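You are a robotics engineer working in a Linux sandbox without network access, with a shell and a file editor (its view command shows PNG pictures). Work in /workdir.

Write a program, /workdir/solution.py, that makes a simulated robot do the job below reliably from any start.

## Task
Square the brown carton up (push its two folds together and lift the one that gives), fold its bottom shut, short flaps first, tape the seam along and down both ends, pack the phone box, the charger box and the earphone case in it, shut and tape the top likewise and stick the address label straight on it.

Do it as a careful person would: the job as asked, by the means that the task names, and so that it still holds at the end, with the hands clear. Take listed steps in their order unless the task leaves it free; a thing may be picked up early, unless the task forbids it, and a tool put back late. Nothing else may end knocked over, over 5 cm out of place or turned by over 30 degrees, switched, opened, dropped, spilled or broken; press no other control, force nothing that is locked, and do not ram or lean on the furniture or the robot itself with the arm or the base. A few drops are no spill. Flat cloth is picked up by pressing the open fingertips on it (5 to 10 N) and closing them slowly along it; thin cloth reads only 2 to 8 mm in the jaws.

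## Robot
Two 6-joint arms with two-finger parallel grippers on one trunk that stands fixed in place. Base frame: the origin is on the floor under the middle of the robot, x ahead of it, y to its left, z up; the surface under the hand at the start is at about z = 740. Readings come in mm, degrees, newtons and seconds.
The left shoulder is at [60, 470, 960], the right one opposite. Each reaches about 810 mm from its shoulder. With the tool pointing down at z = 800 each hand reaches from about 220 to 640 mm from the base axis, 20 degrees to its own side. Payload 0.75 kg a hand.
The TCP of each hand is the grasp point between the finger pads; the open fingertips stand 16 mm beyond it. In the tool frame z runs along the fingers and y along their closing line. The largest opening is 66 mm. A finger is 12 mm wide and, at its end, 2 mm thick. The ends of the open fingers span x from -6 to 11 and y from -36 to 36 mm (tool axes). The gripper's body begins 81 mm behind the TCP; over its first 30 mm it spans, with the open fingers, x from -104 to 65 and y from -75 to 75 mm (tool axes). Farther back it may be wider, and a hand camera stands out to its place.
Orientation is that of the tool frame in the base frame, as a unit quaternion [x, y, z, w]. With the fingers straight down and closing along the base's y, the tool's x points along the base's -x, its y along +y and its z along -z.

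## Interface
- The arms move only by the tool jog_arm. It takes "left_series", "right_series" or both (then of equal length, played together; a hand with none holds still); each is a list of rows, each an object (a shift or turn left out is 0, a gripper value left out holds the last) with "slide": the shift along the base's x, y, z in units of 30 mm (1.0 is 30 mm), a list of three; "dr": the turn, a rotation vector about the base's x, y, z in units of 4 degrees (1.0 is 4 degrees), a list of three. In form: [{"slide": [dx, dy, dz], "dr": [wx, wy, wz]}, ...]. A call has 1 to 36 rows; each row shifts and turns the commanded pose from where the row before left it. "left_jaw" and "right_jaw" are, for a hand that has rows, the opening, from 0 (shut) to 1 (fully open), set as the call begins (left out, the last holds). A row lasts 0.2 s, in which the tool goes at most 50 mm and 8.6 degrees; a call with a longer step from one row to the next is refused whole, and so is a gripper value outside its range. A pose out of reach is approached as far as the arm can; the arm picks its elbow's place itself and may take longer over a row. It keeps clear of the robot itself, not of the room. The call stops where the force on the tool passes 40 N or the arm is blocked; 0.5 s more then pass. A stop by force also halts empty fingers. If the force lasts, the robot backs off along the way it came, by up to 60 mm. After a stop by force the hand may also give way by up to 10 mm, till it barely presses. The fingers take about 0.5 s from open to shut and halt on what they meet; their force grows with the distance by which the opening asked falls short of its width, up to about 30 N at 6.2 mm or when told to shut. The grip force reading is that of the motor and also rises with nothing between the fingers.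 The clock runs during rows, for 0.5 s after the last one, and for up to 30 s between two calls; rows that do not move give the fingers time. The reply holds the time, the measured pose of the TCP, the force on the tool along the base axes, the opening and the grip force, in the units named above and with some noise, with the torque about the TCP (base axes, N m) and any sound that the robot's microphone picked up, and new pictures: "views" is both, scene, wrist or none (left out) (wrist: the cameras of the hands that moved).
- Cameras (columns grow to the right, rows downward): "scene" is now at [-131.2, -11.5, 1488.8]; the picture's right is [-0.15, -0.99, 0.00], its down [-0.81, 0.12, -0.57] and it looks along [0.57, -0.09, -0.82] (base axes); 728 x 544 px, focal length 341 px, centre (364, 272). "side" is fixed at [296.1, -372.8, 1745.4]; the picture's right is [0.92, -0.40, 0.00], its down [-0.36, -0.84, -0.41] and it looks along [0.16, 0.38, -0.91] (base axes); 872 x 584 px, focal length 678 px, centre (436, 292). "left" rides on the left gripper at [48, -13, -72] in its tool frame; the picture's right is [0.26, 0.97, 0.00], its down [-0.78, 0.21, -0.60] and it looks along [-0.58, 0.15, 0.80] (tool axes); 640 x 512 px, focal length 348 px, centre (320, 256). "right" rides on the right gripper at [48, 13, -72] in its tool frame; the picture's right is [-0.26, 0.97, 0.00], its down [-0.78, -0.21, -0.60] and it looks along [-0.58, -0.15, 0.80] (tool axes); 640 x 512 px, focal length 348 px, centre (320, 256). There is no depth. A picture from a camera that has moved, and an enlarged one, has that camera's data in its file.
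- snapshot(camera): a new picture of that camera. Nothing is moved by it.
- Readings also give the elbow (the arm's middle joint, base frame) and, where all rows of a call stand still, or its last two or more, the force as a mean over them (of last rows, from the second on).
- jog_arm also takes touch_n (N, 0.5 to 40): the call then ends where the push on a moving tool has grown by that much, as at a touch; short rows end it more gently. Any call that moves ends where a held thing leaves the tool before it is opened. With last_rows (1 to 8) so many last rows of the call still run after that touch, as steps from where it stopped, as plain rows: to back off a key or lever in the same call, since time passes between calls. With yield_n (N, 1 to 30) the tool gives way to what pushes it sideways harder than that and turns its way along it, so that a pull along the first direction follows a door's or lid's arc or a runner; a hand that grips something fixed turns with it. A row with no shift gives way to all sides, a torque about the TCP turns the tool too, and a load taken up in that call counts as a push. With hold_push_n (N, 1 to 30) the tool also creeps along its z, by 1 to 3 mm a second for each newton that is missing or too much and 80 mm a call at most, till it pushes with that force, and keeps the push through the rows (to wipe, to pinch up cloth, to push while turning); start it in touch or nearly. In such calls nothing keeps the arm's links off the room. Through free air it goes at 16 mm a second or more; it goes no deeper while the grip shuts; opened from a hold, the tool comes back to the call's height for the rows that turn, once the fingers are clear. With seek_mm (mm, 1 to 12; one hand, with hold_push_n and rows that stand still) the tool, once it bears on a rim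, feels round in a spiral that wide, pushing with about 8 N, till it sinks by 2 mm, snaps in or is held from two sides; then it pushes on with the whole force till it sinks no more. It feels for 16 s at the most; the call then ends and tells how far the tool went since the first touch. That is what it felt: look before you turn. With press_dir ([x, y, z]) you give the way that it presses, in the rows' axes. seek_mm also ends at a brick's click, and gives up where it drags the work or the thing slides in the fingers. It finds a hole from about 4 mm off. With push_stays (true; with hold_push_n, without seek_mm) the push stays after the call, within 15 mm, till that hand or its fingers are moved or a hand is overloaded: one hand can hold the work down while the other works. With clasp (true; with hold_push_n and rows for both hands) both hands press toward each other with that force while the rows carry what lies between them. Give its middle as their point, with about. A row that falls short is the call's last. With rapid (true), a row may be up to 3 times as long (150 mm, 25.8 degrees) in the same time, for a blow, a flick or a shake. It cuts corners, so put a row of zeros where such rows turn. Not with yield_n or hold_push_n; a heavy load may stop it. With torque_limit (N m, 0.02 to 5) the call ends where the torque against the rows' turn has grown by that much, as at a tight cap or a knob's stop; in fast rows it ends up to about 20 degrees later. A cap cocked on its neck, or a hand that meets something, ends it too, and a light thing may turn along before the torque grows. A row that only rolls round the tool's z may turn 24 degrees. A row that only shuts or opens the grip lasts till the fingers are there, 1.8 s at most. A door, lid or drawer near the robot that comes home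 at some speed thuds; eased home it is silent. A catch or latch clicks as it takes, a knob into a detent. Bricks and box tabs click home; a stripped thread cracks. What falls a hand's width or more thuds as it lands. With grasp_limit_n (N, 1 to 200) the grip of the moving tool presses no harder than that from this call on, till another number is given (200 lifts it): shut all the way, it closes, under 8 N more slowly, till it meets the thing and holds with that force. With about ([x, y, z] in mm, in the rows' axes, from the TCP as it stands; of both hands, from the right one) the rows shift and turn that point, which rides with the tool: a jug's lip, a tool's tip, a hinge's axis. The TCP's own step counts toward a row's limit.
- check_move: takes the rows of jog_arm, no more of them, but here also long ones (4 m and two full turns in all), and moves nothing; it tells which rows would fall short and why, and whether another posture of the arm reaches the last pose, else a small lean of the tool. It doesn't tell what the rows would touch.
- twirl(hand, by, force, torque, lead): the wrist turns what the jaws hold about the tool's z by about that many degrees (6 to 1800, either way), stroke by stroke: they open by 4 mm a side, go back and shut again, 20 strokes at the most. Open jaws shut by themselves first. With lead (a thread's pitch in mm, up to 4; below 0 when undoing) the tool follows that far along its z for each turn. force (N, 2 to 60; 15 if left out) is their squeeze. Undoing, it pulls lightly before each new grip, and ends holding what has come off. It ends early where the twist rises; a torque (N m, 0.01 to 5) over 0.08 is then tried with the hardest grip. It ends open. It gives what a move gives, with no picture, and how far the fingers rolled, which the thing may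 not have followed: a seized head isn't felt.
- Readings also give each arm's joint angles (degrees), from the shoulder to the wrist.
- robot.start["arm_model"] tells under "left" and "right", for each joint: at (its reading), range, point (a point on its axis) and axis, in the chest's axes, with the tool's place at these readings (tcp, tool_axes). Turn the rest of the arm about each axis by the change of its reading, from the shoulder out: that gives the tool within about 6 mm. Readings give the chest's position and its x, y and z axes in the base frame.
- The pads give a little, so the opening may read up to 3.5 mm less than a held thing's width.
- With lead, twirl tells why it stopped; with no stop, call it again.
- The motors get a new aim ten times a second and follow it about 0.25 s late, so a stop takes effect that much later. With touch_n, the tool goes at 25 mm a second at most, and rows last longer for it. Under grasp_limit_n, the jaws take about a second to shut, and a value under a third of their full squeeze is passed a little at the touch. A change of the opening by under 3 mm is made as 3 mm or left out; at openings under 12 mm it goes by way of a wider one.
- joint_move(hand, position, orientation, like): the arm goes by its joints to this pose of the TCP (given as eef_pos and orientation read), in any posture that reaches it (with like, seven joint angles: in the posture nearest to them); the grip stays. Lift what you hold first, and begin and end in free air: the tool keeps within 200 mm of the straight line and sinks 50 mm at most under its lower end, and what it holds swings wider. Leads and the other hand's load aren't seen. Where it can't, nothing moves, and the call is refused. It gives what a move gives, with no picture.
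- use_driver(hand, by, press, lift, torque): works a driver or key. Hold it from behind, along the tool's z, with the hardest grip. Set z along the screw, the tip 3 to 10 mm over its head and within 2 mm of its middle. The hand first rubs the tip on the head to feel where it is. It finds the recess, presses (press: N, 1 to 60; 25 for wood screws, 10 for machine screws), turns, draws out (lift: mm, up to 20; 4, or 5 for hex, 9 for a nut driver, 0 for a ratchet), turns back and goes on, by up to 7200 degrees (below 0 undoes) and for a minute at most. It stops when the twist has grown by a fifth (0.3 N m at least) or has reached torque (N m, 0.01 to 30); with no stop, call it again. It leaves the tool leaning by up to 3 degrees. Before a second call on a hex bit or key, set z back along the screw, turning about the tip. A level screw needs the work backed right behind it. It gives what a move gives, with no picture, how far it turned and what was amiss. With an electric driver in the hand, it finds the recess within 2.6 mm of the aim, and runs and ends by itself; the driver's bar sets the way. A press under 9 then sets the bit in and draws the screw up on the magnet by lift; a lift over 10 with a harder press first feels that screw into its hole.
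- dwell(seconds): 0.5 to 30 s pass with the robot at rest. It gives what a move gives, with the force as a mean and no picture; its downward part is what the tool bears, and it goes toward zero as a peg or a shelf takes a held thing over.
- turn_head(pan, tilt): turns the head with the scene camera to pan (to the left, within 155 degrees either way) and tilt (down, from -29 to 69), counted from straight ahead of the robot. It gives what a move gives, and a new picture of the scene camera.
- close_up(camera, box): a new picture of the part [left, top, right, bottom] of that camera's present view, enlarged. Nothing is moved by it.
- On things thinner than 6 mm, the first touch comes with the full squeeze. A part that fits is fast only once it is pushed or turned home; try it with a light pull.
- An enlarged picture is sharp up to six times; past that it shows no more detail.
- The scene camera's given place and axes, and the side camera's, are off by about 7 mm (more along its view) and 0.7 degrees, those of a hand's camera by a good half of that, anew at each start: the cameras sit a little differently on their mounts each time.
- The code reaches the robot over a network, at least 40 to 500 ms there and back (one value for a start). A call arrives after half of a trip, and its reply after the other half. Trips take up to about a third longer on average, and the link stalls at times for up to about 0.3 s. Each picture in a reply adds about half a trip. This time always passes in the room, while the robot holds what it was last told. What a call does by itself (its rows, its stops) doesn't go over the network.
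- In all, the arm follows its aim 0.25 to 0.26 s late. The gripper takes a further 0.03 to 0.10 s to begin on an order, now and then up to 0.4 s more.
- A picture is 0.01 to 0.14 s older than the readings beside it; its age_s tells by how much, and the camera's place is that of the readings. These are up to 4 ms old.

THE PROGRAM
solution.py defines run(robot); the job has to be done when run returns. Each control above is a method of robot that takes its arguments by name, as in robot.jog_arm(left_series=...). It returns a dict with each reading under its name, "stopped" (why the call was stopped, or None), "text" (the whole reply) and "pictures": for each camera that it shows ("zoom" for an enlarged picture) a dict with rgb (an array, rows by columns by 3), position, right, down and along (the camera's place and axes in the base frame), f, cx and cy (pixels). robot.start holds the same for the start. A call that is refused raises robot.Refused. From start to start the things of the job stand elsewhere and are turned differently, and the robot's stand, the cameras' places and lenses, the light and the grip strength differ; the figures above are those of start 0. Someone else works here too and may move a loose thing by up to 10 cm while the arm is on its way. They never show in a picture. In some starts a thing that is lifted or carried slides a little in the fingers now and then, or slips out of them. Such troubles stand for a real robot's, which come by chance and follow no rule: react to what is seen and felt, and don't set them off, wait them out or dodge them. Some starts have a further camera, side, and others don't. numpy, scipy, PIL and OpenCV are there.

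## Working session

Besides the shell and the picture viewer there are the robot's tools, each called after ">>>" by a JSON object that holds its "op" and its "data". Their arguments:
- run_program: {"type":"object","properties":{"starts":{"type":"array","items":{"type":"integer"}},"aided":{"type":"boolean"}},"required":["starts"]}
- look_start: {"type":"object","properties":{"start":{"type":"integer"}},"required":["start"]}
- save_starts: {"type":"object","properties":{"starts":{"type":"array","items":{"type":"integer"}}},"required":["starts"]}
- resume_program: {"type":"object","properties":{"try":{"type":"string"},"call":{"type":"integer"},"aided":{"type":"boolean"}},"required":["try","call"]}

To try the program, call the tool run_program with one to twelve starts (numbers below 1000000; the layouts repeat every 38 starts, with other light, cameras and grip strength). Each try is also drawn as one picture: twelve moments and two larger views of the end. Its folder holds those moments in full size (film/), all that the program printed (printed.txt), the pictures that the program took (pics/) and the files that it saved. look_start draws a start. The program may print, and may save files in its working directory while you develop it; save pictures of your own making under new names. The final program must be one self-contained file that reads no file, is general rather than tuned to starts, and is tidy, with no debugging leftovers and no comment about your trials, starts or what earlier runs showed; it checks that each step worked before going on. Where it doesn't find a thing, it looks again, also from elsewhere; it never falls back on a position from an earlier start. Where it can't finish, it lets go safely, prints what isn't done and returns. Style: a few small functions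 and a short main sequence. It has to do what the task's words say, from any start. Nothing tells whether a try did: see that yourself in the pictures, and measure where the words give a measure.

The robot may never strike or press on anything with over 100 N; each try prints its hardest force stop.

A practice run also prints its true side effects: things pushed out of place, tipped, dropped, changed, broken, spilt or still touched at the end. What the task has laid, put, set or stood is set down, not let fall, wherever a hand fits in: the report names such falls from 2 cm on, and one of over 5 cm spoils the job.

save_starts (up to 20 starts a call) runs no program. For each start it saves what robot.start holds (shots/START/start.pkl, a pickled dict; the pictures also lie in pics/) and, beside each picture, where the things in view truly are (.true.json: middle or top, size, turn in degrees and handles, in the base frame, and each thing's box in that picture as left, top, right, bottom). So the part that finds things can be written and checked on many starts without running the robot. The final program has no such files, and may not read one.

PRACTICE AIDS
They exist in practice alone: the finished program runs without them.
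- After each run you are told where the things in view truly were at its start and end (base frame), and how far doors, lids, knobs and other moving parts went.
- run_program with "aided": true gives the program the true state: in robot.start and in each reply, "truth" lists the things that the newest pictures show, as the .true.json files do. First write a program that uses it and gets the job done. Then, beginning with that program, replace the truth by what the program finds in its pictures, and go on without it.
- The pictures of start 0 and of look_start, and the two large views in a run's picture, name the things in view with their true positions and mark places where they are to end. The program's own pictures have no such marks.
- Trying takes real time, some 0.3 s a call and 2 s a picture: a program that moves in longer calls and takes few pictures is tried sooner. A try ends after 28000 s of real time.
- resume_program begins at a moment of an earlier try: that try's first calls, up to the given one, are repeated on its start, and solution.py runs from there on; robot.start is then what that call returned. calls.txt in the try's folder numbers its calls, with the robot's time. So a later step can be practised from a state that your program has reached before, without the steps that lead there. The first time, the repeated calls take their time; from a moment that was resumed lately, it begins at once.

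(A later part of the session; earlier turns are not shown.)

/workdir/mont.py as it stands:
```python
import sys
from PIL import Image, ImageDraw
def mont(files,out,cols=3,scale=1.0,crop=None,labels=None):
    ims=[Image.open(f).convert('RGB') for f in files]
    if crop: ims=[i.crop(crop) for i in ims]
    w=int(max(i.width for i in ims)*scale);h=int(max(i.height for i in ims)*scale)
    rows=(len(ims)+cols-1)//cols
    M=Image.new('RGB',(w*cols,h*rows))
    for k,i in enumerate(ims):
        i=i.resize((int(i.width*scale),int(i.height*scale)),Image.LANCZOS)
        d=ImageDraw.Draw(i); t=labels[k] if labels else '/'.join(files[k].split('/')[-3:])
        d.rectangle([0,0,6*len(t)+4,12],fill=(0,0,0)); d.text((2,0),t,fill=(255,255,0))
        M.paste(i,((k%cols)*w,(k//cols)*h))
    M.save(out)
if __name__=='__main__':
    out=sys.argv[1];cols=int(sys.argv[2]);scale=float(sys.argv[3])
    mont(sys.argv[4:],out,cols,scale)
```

```bash
cd /workdir && ls runs | tail -30 && cmp solution.py tmp/solution_151.py && wc solution.py src/*.py
```

```text
148_start148
148_start23
149_start122
149_start127
149_start131
149_start34
150_start160
150_start165
150_start169
150_start171
150_start173
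150_start175
150_start176
150_start177
150_start178
150_start179
150_start186
150_start188
151_start190
151_start193
151_start196
151_start198
151_start204
151_start209
151_start211
151_start212
151_start213
151_start218
151_start225
151_start227
  2490  15586 120360 solution.py
   444   2641  20274 src/core.py
   268   2064  14920 src/find.py
   242   1499  11762 src/flaps.py
    31    252   1954 src/flip.py
   257   1579  13271 src/goods.py
    68    226   2227 src/job.py
   107    604   5048 src/label.py
   239   1551  11457 src/scene.py
   263   1754  14134 src/sight.py
   183   1241   9101 src/square.py
   370   2222  17219 src/tape.py
  4962  31219 241727 total
```

```bash
cd /workdir && cat ver.py && ls runs/151_start204 runs/151_start204/film runs/151_start204/pics | head -150 && cat runs/151_start204/printed.txt
```

```text
import sys,glob,os,re
from mont import mont
from PIL import Image
# for each try: the tape-check pictures (bottom, top) and the last label zoom
def picks(d):
    fs=sorted(glob.glob(d+'/pics/*.png'))
    kind=[re.search(r'_(\w+)\.png',os.path.basename(f)).group(1) for f in fs]
    out=[]
    for i in range(len(fs)-4):
        if kind[i:i+5]==['zoom','zoom','zoom','left','right']:
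            out.append([fs[i+2],fs[i+3],fs[i+4]])
    z=[f for f,k in zip(fs,kind) if k=='zoom']
    return out,z[-1]
files=[]
for d in sys.argv[1:]:
    o,l=picks(d)
    print(d,len(o))
    o=o[-2:]
    for g in o: files+=g
    files.append(l)
mont(files,'tmp/a.png',7,0.36,labels=[f.split('/')[-3][4:]+' '+os.path.basename(f)[:-4] for f in files])
runs/151_start204:
calls.txt
film
film.png
pics
printed.txt
solution.py

runs/151_start204/film:
00_0s.png
01_52s.png
02_100s.png
03_174s.png
04_292s.png
05_441s.png
06_689s.png
07_904s.png
08_1119s.png
09_1381s.png
10_1619s.png
11_1893s.png

runs/151_start204/pics:
000_left.json
000_left.png
000_right.json
000_right.png
000_scene.json
000_scene.png
000_side.json
000_side.png
005_scene.json
005_scene.png
006_zoom.json
006_zoom.png
007_zoom.json
007_zoom.png
008_zoom.json
008_zoom.png
012_left.json
012_left.png
015_left.json
015_left.png
017_left.json
017_left.png
020_left.json
020_left.png
022_left.json
022_left.png
025_left.json
025_left.png
028_left.json
028_left.png
031_left.json
031_left.png
033_left.json
033_left.png
036_left.json
036_left.png
042_right.json
042_right.png
044_right.json
044_right.png
047_right.json
047_right.png
049_right.json
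049_right.png
052_right.json
052_right.png
054_right.json
054_right.png
057_right.json
057_right.png
059_right.json
059_right.png
062_right.json
062_right.png
064_right.json
064_right.png
069_scene.json
069_scene.png
070_zoom.json
070_zoom.png
071_zoom.json
071_zoom.png
072_zoom.json
072_zoom.png
074_zoom.json
074_zoom.png
075_zoom.json
075_zoom.png
076_zoom.json
076_zoom.png
080_left.json
080_left.png
082_left.json
082_left.png
103_zoom.json
103_zoom.png
106_right.json
106_right.png
109_right.json
109_right.png
113_right.json
113_right.png
118_right.json
118_right.png
127_zoom.json
127_zoom.png
130_right.json
130_right.png
133_right.json
133_right.png
151_zoom.json
151_zoom.png
162_zoom.json
162_zoom.png
191_zoom.json
191_zoom.png
207_zoom.json
207_zoom.png
219_zoom.json
219_zoom.png
232_zoom.json
232_zoom.png
249_zoom.json
249_zoom.png
261_zoom.json
261_zoom.png
274_zoom.json
274_zoom.png
281_zoom.json
281_zoom.png
293_zoom.json
293_zoom.png
295_right.json
295_right.png
309_zoom.json
309_zoom.png
310_left.json
310_left.png
363_zoom.json
363_zoom.png
364_zoom.json
364_zoom.png
365_zoom.json
365_zoom.png
367_left.json
367_left.png
370_right.json
Trouble: something slipped out of a hand
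Trouble: the tape gun cannot be laid back
Trouble: the tape gun cannot be laid back
Trouble: the tape gun cannot be laid back
Not done: shut and tape its top, stick the label on
```

View /workdir/runs/151_start204/film.png

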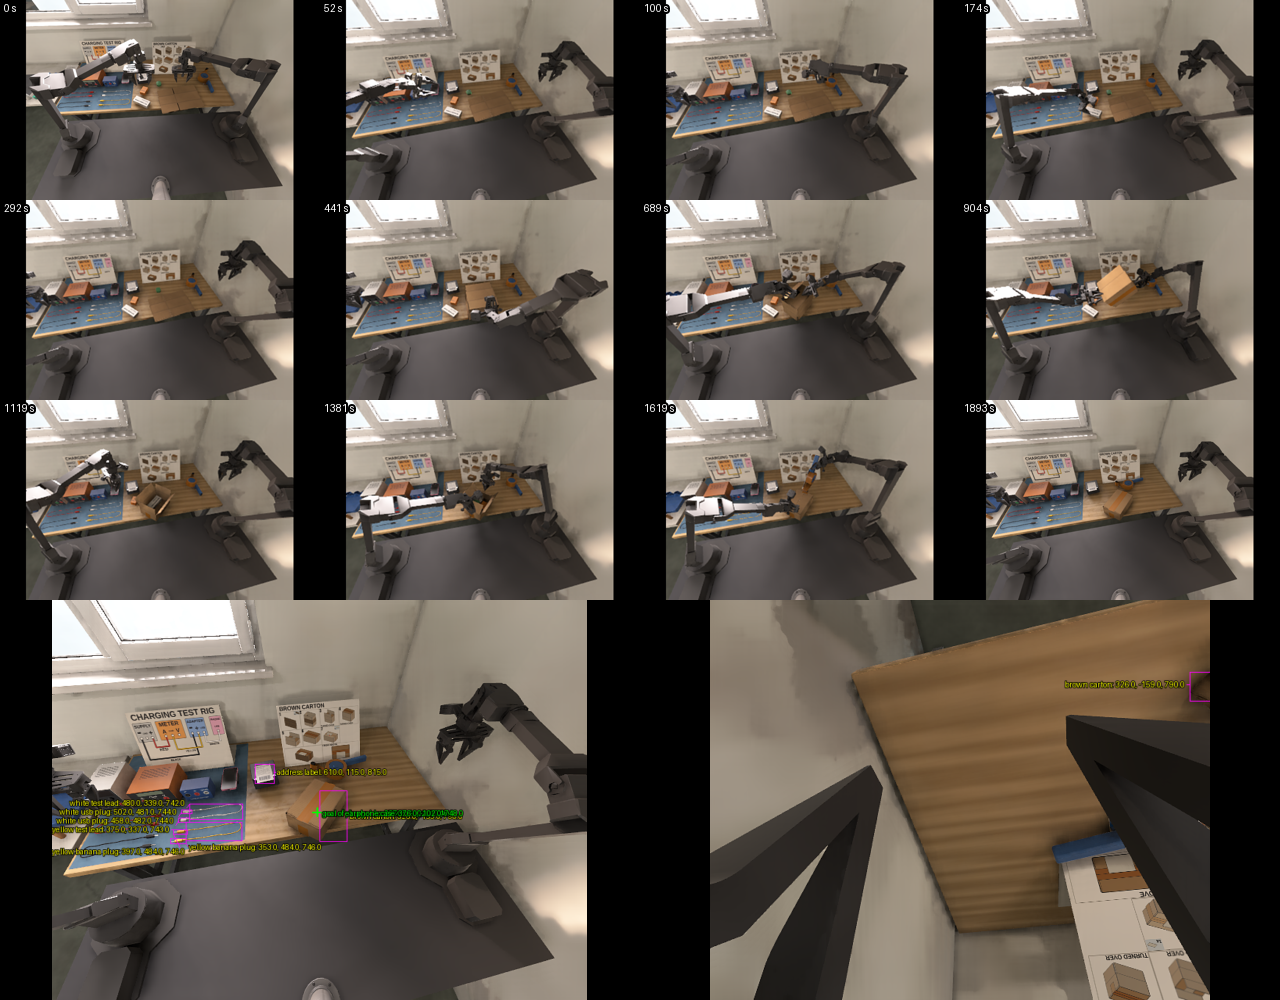

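```bash
cd /workdir && cat src/tape.py && cat src/job.py && tail -75 runs/151_start204/calls.txt | cut -c1-200; ls runs/151_start204/pics | grep png | tail -30
```

```text
# ---------------------------------------------------------------- taping

GUN_WEIGHT, ROLLER, LEG = 5.0, 12.0, 52.0
GUN_GRIP, GUN_TAIL, GUN_LEAN = GUN_HANDLE + 48 * X, GUN_HANDLE - 24 * X, 41
GUN_BALLS = [(vec(-8, 8, 0), 32), (GUN_HUB, 60)]
END_WALL = LONG / 2 + CARD + ROLLER
TAPE_MARK = 0.14        # by how much the colour of tape differs from the card's at least


def raised_gun(gun, angle):
    """The gun with its handle raised by angle and swung round, and its roller drawn in along the table."""
    R = turn(Z, 0.3 * angle) @ gun.R @ turn(Y, angle)
    return Pose(gun.p + (0.3 * Y - 1.6 * gun.R[:, 0]) * angle + Z * (8 * sin(angle) + GUN_HEIGHT * (cos(angle) - 1)), R)


def on_handle(gun, lean, flip=1, roll=0):
    """The fingertips round the gun's handle, with the hand tipped back by lean."""
    R = gun.R @ turn(X, roll) @ frame(X * sin(lean) - Z * cos(lean), y=-Y * flip)
    return Pose(gun.p + gun.R @ (GUN_GRIP - 3 * Z) + R @ FINGERTIPS.p, R)


def backed_off(pose, distance):
    return shifted(pose, -distance * pose.R[:, 2])


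def first_clear(rig, paths, others=()):
    """The first of some paths that the right hand can come in to and follow, clear of the wall and others, if any."""
    def clear(pose):
        return rig.right.reaches(pose) and rig.right.clearance(pose, [rig.scene.wall, *others], 60) > 5

    return next((path for path in paths if all(map(clear, [backed_off(path[0], 75), backed_off(path[0], 40), *path]))), None)


def gun_lift(rig, gun):
    """The fingertips' path from round the handle of the lying gun till it stands steeply, if the arm has one.

    Held out flat, the gun would droop in the jaws; this way it turns in them only till the hand's angle suits the stroke.
    """
    paths = ([on_handle(raised_gun(gun, angle), min(lean + angle, GUN_LEAN), roll=roll) for angle in range(0, 71, 10)]
             for roll, lean in product((0, 4), (30, 26, 22, 34)))
    return first_clear(rig, paths)


def grip_gun(rig, pose):
    """Shuts the right hand on the handle of the lying gun; tells whether it has it."""
    hand = rig.right
    rig.swing({hand: shifted(backed_off(pose, 75), 15 * Y)}, jaws={hand: 60})
    rig.reach({hand: backed_off(pose, 40)})
    rig.reach({hand: pose}, speed=15)
    rig.grip(hand, 0); rig.show('gripped',hand)
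    if abs(hand.width - 21) < 6:
        rig.scene.gun = None
        return True
    let_go_of_gun(rig, rig.scene.gun)
    return False


def let_go_of_gun(rig, gun):
    hand, rig.scene.gun = rig.right, gun
    hand.release()
    rig.grip(hand, 60)
    rig.move({hand: backed_off(hand.target, 75)})


def slide_gun(rig, goals):
    """Slides the lying gun along the table by its handle, to the first of some goals that it can; tells whether there was one."""
    def handle(gun):
        return Pose(gun.p + gun.R @ GUN_GRIP, turn(Z, yaw_of(gun.R[:, 0])))

    for goal in goals:
        stops = [blend(handle(rig.scene.gun), handle(goal), part) for part in np.linspace(0, 1, 7)]
        stops = [Pose(p - R @ GUN_GRIP, R) for p, R, _ in stops]
        paths = ([on_handle(stop, lean, flip) for stop in stops] for flip in (-1, 1) for lean in (10, 25, 40, -10, -25))
        if path := first_clear(rig, paths, [rig.scene.carton]):
            if grip_gun(rig, path[0]):
                rig.move({rig.right: path + [shifted(path[-1], ZERO, unit(path[-1].p - path[-2].p))]}, speed=10); hsee(rig,'slid')
                let_go_of_gun(rig, goal)
            return True
    return False


def roomier(gun, home):
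    """Ways for a gun that has fallen awkwardly to lie nearer to its home and more as it did, the nearest first."""
    here, there = (pose.p + pose.R @ GUN_GRIP for pose in (gun, home))
    yaw, twist = yaw_of(gun.R[:, 0]), wrap(yaw_of(home.R[:, 0]) - yaw_of(gun.R[:, 0]))
    return [lying_gun(GUN_GRIP, *(here + (there + 70 * Y - here) * part)[:2], yaw + twist * turned, gun.R[2, 2] < 0)
            for turned, part in product((1, 0.6, 0.3, 0), (1, 0.5))]


def handier(rig, gun):
    """The ways for the gun to lie from which the hand can well lift it, the nearest first."""
    def shifted_round(back, aside, twist):
        return Pose(gun.p + vec(-back, aside, 0), turn(Z, twist) @ gun.R)

    for option in sorted(product((0, 40, 80, 120), (0, 20, 40, 60, 80), range(0, 50, 4)), key=vec(1, 1, 2).dot):
        if all(gun_lift(rig, shifted_round(*option + error)) for error in (ZERO, vec(-10, 0, -5), vec(0, -8, 2))):
            yield shifted_round(*option)


def take_gun(rig):
    """Picks the tape gun up; gives how it lay, and the path along which it was raised."""
    hand, scene = rig.right, rig.scene
    for _ in range(6):
        hub = scene.gun.p + scene.gun.R @ GUN_HUB
        ahead = turn(Z, 28) @ -hand.homeward(hub)
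        rig.swing({hand: hand.raised(Pose(hub + 28 * ahead, leaning(-ahead, 28, x=ahead)), 160)}, jaws={hand: 66})
        if confirm(rig, hand, 'tape gun', at_height(hub, TABLE), scene.gun.R[:, 0]):
            gun, path = scene.gun, gun_lift(rig, scene.gun)
            scene.gun_home = scene.gun_home or gun
            if not path:
                slide_gun(rig, handier(rig, gun))
            elif grip_gun(rig, path[0]):
                rig.move({hand: path[:3]}, speed=10, grasp_limit_n=16)
                rig.move({hand: path[3:]}, speed=10, jaws={hand: 0}, grasp_limit_n=200)
                hand.hold(shifted(raised_gun(gun, 70), -hand.lag()), GUN_WEIGHT, GUN_BALLS)
                return gun, path
        find(rig, 'tape gun')
    raise Trouble('the tape gun cannot be picked up')


def carrying(low, high):
    """The gun's path between standing on the table and hanging beside the carton, on which it stays too steep to droop."""
    sweep = (yaw_of(high.R[:, 2]) - yaw_of(low.R[:, 2])) % 360
    turned = high._replace(R=turn(Z, -sweep) @ high.R)
    return [Pose(at_height(low.p + (high.p - low.p) * part ** 1.5, ramp(part, 0, low.p[2], 0.1, low.p[2] + 35, 0.7, high.p[2])),
                 turn(Z, sweep * part) @ blend(low, turned, part).R) for part in np.linspace(0, 1, 11)]


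def return_gun(rig, gun, path, high):
    hand = rig.right
    rig.move({hand: carrying(shifted(hand.holding_at(path[-1]), 5 * Z), high)[::-1]})
    hand.release()
    rig.move({hand: path[::-1]}, speed=10, rest=2)
    let_go_of_gun(rig, gun)


def hoisting(gun, flip, lean, drag):
    """The fingertips' path from round the tail of the lying gun till it stands on its roller, pivoting in the jaws."""
    def fingertips(angle):
        R = leaning(-along, lean * max(0, 1 - angle / 88), y=cross(Z, along) * flip)
        edge = tail + along * (length - drag * min(1, angle / 32))
        return Pose(edge + turn(cross(Z, along), angle) @ (24 * Z - length * along) + R @ FINGERTIPS.p, R)

    along, tail, length = level(yaw_of(gun.R[:, 0])), at_height(gun.p + gun.R @ GUN_TAIL, TABLE), ROLLER - GUN_TAIL[0]
    return [fingertips(angle) for angle in range(0, 97, 8)]


def plan_hoist(rig, guns, flip):
    """The first of some ways to lie from which the gun can be hoisted, and the path; None if there is none."""
    others = [rig.scene.carton, *rig.scene.feeder, *rig.scene.goods.values()]
    for gun in guns:
        paths = (hoisting(gun, flip, lean, drag) for drag in range(0, 241, 40) for lean in (25, 10, 38, -5, -20, -35))
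        if path := first_clear(rig, (path for path in paths if gap(Thing(path[-1].p, X, (140, 140)), others) > 0), others):
            return gun, path
    return None


def hoist_gun(rig, home):
    """Lets the gun hang from its tail, and lays it down again near its home, the right side up; tells whether there was a way."""
    hand, gun, handle = rig.right, rig.scene.gun, home.p + home.R @ GUN_HANDLE
    goals = [lying_gun(GUN_HANDLE, handle[0] - back, handle[1] + 30, yaw_of(home.R[:, 0]) + twist)
             for back in (0, 60) for twist in (0, 20, 40)]
    plans = ((plan_hoist(rig, [gun], flip), plan_hoist(rig, goals, flip * round(gun.R[2, 2]))) for flip in (1, -1))
    for (_, up), (goal, down) in islice(filter(all, plans), 1):
        if grip_gun(rig, up[0]):
            hand.hold(hand.pose, GUN_WEIGHT, [(190 * Z, 60)])
            rig.move({hand: up + [shifted(up[-1], 25 * Z)]}, speed=12); hsee(rig,'up')
            rig.swing({hand: shifted(down[-1], 25 * Z)}); hsee(rig,'over')
            rig.move({hand: down[::-1]}, speed=12, rest=2); hsee(rig,'down')
            let_go_of_gun(rig, goal)
        return True
    return False


def bring_gun_home(rig):
    """Sees to it that the gun, if it was taken, lies as it did."""
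    for _ in range(8):
        home = rig.scene.gun_home
        if not home:
            return
        gun = find_fallen_gun(rig)
        turned = norm(turn_between(gun.R, home.R))
        if norm(gun.p + gun.R @ GUN_HUB - home.p - home.R @ GUN_HUB) < 20 and turned < 10:
            rig.scene.gun_home = None
        elif not (turned < 60 and slide_gun(rig, [home]) or hoist_gun(rig, home) or slide_gun(rig, roomier(gun, home))):
            break
    raise Trouble('the tape gun cannot be laid back')


def slipped(gun, values):
    """The held gun's pose after it has turned about the place where it is gripped, and slid."""
    R = gun.R @ rotation(values[:3])
    return Pose(gun.p + gun.R @ (GUN_GRIP + values[3:]) - R @ GUN_GRIP, R)


def match_gun(views, gun):
    """How far the gun has turned and slid from this pose; its roll, which shows best, is matched first."""
    def model(values, eye):
        return gun_at(slipped(gun, values), eye)

    def with_roll_in_place(droop):
        values = np.r_[droop * Y, ZERO]
        scores = agreement(views, model, values, 4, slides @ gun.R.T)
        return Match(values + np.r_[ZERO, slides[scores.argmax()]], scores.max())

    slides = np.array(list(product(steps(16, 4), steps(12, 4), steps(12, 4))))
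    guesses = sorted(map(with_roll_in_place, range(-18, 25, 3)), key=lambda guess: -guess.score)
    return best_of(refine(views, model, guess.values, vec(2, 5, 2, 6, 4, 4)) for guess in guesses[:4])


def sight_gun(rig):
    """Looks how the gun sits in the hand: it droops as it is lifted, and may slide."""
    hand = rig.right
    for _ in range(3):
        views = [look_at(rig, rig.head, hand.pose.p + hand.pose.R @ GUN_HUB, 200), look(rig, rig.left.camera)]
        match = match_gun(views, hand.pose)
        if match.score > SURE['held gun']:
            hand.hold(slipped(hand.pose, match.values), GUN_WEIGHT, GUN_BALLS)
            return
    raise Trouble('the tape gun has slipped in the hand')


def beside_seam(box):
    """The left hand's shut fingers on the far long flap, clear of the gun."""
    far = cross(box.along, Z)
    toward = unit(far + 0.7 * box.along)
    return Pose(box.top + far * 52 + box.along * 20 + 6 * Z, leaning(toward, 45, x=toward))


class Stroke:
    """The roller's run over a carton: up one end wall, along the seam and down the other."""

    def __init__(self, rig, box, press):
        self.rig, self.press, self.aside, self.stop = rig, press, 0.0, None
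        self.axes = np.c_[box.along, cross(Z, box.along), Z]
        self.origin = box.top + Z * CARD / 2

    def pose(self, along, up, tilt, ahead=0.0, down=0.0):
        """The roller this far along the seam and above the shut flaps, the handle tilted forward, pressing."""
        R = self.axes @ frame(Y, x=-Z * cos(tilt) - X * sin(tilt))
        return Pose(self.origin + self.axes @ vec(along, self.aside, up), R, self.axes @ vec(ahead, 0, -down))

    def place(self):
        """Where the roller is: along the seam, across it and above the flaps."""
        return (self.rig.right.pose.p - self.origin) @ self.axes

    def go(self, *stops):
        """Moves through some stops; tells what was heard."""
        self.rig.heard.clear()
        self.stop = stops[-1]
        self.rig.move({self.rig.right: [self.pose(*stop) for stop in stops]}, speed=10); gsee(self.rig,np.round(stops[-1]),self.rig.scene.box)
        return self.rig.heard

    def roll(self, along):
        """Rolls on along the top; the roller runs where it points, so it is steered back to the seam."""
        self.aside = float(np.clip(self.aside - 0.7 * self.place()[1], -18, 18))
        self.go((along, ROLLER, ramp(along, -95, -25, -50, 0, 20, 15, 100, 42), 1, self.press))

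    def lay(self, *places):
        for along in places:
            self.origin = self.origin + Z * 0.8 * (self.place()[2] - ROLLER)
            self.roll(along)

    def climb(self):
        """Lays the first leg, rolls over the edge and lays half of the seam."""
        press = 0.85 * self.press
        self.go((-150, 15, -24), (-END_WALL - 27, -LEG, -40), (-END_WALL - 15, -LEG, -46))
        self.rig.settle(self.rig.right)
        self.go((-END_WALL, -LEG, -46), (-END_WALL, -LEG, -46, press))
        self.origin = self.origin + self.axes[:, 0] * (self.place()[0] + END_WALL)
        self.go((-END_WALL, -25, -44, press), (-END_WALL, -8, -35, press))
        wall = self.place()[0]
        for up in range(-2, 26, 3):
            self.go((-END_WALL, up, -35, ramp(up, -2, press, 4, 5)))
            if self.place()[0] > wall + 9:
                break
        self.lay(*(along for along in (-95, -70, -45, -15) if along > self.place()[0]))

    def finish(self):
        """Rolls on till the roller drops over the far edge, lays the second leg and cuts the tape."""
        press = 0.85 * self.press
        self.lay(15, 45, 72, 95)
        for along in range(101, 170, 6):
            self.roll(along)
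            if self.place()[2] < ROLLER - 7:
                break
        self.aside = 0.0
        self.go((END_WALL + 5, -4, 48, 0, 1), (END_WALL + 3, -18, 53))
        self.go((END_WALL, -18, 53, -press, 1))
        wall = self.place()[0]
        self.go((wall, -LEG, 53, -press))
        for tilt in range(46, 28, -4):
            if 'snap' in self.go((wall, -LEG, tilt, -press)):
                break

    def leave(self):
        """Takes the roller off the carton and up."""
        if self.stop:
            (along, _, up), tilt = self.place(), self.stop[2]
            out = math.copysign(1, along)
            if up < 0:
                self.go((along + 10 * out, up, tilt), (along + 26 * out, up, 32 * out), (along + 24 * out, 0, 30 * out))
            self.go((along, 42, 0.45 * tilt))


def tape_seam(rig, press):
    """Tapes the seam that the left hand holds shut, and lays the gun back."""
    (left, right), box = rig.arms, rig.scene.box
    stroke = Stroke(rig, box, press)
    gun, path = take_gun(rig)
    beside = stroke.pose(-150, 36, -12)
    try:
        rig.move({right: carrying(right.target, beside)})
        sight_gun(rig)
        stroke.climb()
        press_on(rig, beside_seam(box), 0)
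        stroke.finish()
    finally:
        if right.load:
            stroke.leave()
            rig.move({left: shifted(left.target, 80 * Z)})
            rig.retire(left)
            return_gun(rig, gun, path, beside)


def tape_marks(view, points, across):
    """By how much the colour just beside each of the points differs from that of the card farther out, on both sides."""
    rows = np.array([[point + across * aside for aside in (-13, 13, -36, 36)] for point in points])
    shades = cv2.GaussianBlur(np.log(view.rgb + np.float32(12)), (0, 0), 2)
    shades = cv2.remap(shades, np.float32(view.pixels(rows)), None, cv2.INTER_LINEAR)
    return np.linalg.norm(shades[:, :2] - shades[:, 2:], axis=-1).min(1) * view.shows(rows).all(1)


def is_taped(rig):
    """Looks whether tape lies along the shut seam and down both ends; glare may hide it from one side."""
    box = find_box(rig, rig.scene.box._replace(flaps=SHUT, taped=True))
    seam, across = [box.top + box.along * x for x in steps(100, 13)], cross(Z, box.along)
    on_seam, on_ends = tape_marks(look_at(rig, rig.head, box.top, 150), seam, across), np.zeros((2, 3))
    for arm, on_end in zip(rig.arms, on_ends):
        end = box.top + box.along * arm.side * (LONG / 2 + CARD)
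        for swing, height in ((0, 110), (25, 170)):
            if min(on_end) < TAPE_MARK:
                out = turn(Z, swing) @ unit(box.along * arm.side + arm.homeward(end))
                rig.swing({arm: arm.camera.aiming(end + out * 170 + height * Z, end - 25 * Z)}, jaws={arm: 66})
                view = look(rig, arm.camera)
                on_seam = np.maximum(on_seam, tape_marks(view, seam, across))
                on_end[:] = np.maximum(on_end, tape_marks(view, [end - Z * depth for depth in (14, 23, 32)], across))
        rig.retire(arm)
    pr('   tape',on_seam.min()*100,on_ends*100)
    return min(on_seam.min(), on_ends.min()) > TAPE_MARK


def seal(rig, fold):
    """Shuts the upper flaps, which fold gets ready, and tapes them."""
    def shut_by():
        return min(rig.scene.box.flaps[1::2])

    presses = [12, 11, 9]
    while shut_by() < 76 or not is_taped(rig):
        if not presses:
            raise Trouble('the tape does not stick')
        if rig.scene.box.taped:
            find_box(rig, rig.scene.box._replace(taped=False), *SIDES)
        if shut_by() < 45:
            fold(rig)
        elif shut_by() < 76:
            push_long_flaps(rig, *rig.arms)
        hold_shut(rig)
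        tape_seam(rig, presses.pop())
        bring_gun_home(rig)
# ---------------------------------------------------------------- the job

def let_go(rig):
    """Sets down what the hands still hold, and draws them back from what they touch."""
    for arm in rig.arms:
        with suppress(Trouble):
            if arm.load:
                rig.feel({arm: -Z}, most=arm.pose.p[2] - TABLE)
        arm.release()
        with suppress(Trouble):
            rig.move({arm: arm.pose}, jaws={arm: max(30, arm.width + 12)}, rest=3, grasp_limit_n=200)
            if arm.pose.p[2] < TABLE + 260:
                rig.move({arm: [arm.raised(backed_off(arm.pose, 30), 20), arm.raised(backed_off(arm.pose, 60), 70)]}, speed=15)
    with suppress(Trouble):
        rig.retire()


def find_carton(rig):
    scene = rig.scene
    if scene.box:
        find_box(rig, scene.box._replace(taped=False), *SIDES)
    elif scene.carton:
        find_loose_carton(rig)
        for name in STOWAGE:
            find(rig, name)


def look_again(rig):
    """Finds the carton after trouble, and brings the tape gun back if it was dropped."""
    find_carton(rig)
    if rig.scene.gun_home:
        bring_gun_home(rig)
        find_carton(rig)


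def attempt(rig, step):
    """Tells whether a step worked; after trouble it is taken up again from what is then seen."""
    for retry in range(4):
        try:
            if retry:
                look_again(rig)
            step(rig)
            return True
        except Exception as trouble:
            print(f'Trouble: {trouble}'); dev_trouble(rig,trouble)
            let_go(rig)
    return False


STEPS = {
    'calibrate the arms': calibrate,
    'find the things': survey,
    'square the carton up': square_up,
    'shut and tape its bottom': lambda rig: seal(rig, fold_bottom),
    'turn it over': turn_over,
    **{f'pack the {name}': partial(pack_good, name=name) for name in STOWAGE},
    'shut and tape its top': lambda rig: seal(rig, fold_top),
    'stick the label on': stick_label,
}


def run(robot):
    rig = Rig(robot)
    for done, step in enumerate(STEPS.values()):
        if not attempt(rig, step):
            print('Not done: ' + ', '.join(list(STEPS)[done:]))
            return
    print('The carton is packed, taped and labelled.')
640 1669.7 s jog_arm
641 1671.7 s jog_arm
642 1676.2 s jog_arm
643 1684.5 s jog_arm
644 1687.8 s jog_arm
645 1694.0 s jog_arm
646 1696.0 s jog_arm
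647 1697.5 s jog_arm
648 1705.8 s jog_arm
649 1706.9 s jog_arm
650 1707.4 s close_up
651 1712.6 s close_up
652 1714.7 s close_up
653 1720.0 s jog_arm
654 1720.4 s snapshot
655 1722.6 s jog_arm
656 1723.1 s snapshot
657 1729.0 s jog_arm
658 1734.4 s jog_arm
659 1734.8 s snapshot
660 1740.4 s jog_arm
661 1740.8 s close_up
662 1743.0 s close_up
663 1746.4 s jog_arm
664 1752.0 s jog_arm
665 1753.1 s jog_arm
666 1754.2 s jog_arm
667 1757.2 s jog_arm
668 1757.7 s close_up
669 1767.7 s jog_arm
670 1768.2 s snapshot
671 1777.5 s jog_arm
672 1778.8 s jog_arm
673 1779.9 s jog_arm
674 1781.0 s jog_arm
675 1782.2 s jog_arm
676 1783.7 s jog_arm
677 1786.1 s jog_arm
678 1788.6 s jog_arm
679 1790.6 s jog_arm
680 1792.1 s jog_arm
681 1795.4 s jog_arm
682 1795.8 s close_up
683 1809.0 s jog_arm
684 1809.4 s snapshot
685 1814.0 s jog_arm
686 1815.3 s jog_arm
687 1816.5 s jog_arm
688 1818.0 s jog_arm
689 1819.3 s jog_arm
690 1821.2 s jog_arm
691 1824.0 s jog_arm
692 1827.9 s jog_arm
693 1836.3 s jog_arm
694 1838.0 s jog_arm
695 1840.8 s jog_arm
696 1842.5 s jog_arm
697 1847.9 s jog_arm
698 1850.7 s jog_arm
699 1853.4 s jog_arm
700 1853.9 s close_up
701 1856.0 s close_up
702 1862.5 s jog_arm
703 1864.3 s jog_arm
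704 1865.6 s jog_arm
705 1866.0 s close_up
706 1868.5 s close_up
707 1876.3 s jog_arm
708 1878.1 s jog_arm
709 1879.2 s jog_arm
710 1879.7 s close_up
711 1882.1 s close_up
712 1890.2 s jog_arm
713 1892.0 s jog_arm
714 1893.1 s jog_arm
553_zoom.png
554_zoom.png
567_zoom.png
577_zoom.png
590_zoom.png
606_zoom.png
615_zoom.png
623_zoom.png
635_zoom.png
637_right.png
649_zoom.png
650_left.png
709_zoom.png
710_zoom.png
711_zoom.png
713_left.png
715_left.png
718_right.png
720_zoom.png
721_zoom.png
727_zoom.png
729_right.png
741_zoom.png
744_right.png
760_zoom.png
761_zoom.png
765_zoom.png
766_zoom.png
770_zoom.png
771_zoom.png
```

```bash
cd /workdir && P=runs/151_start204/pics; python3 mont.py tmp/a.png 4 0.55 $P/649_zoom.png $P/650_left.png $P/709_zoom.png $P/710_zoom.png $P/711_zoom.png $P/720_zoom.png $P/721_zoom.png $P/727_zoom.png $P/729_right.png $P/741_zoom.png $P/744_right.png $P/760_zoom.png $P/761_zoom.png $P/765_zoom.png $P/771_zoom.png $P/637_right.png
```

```text
(no output)
```

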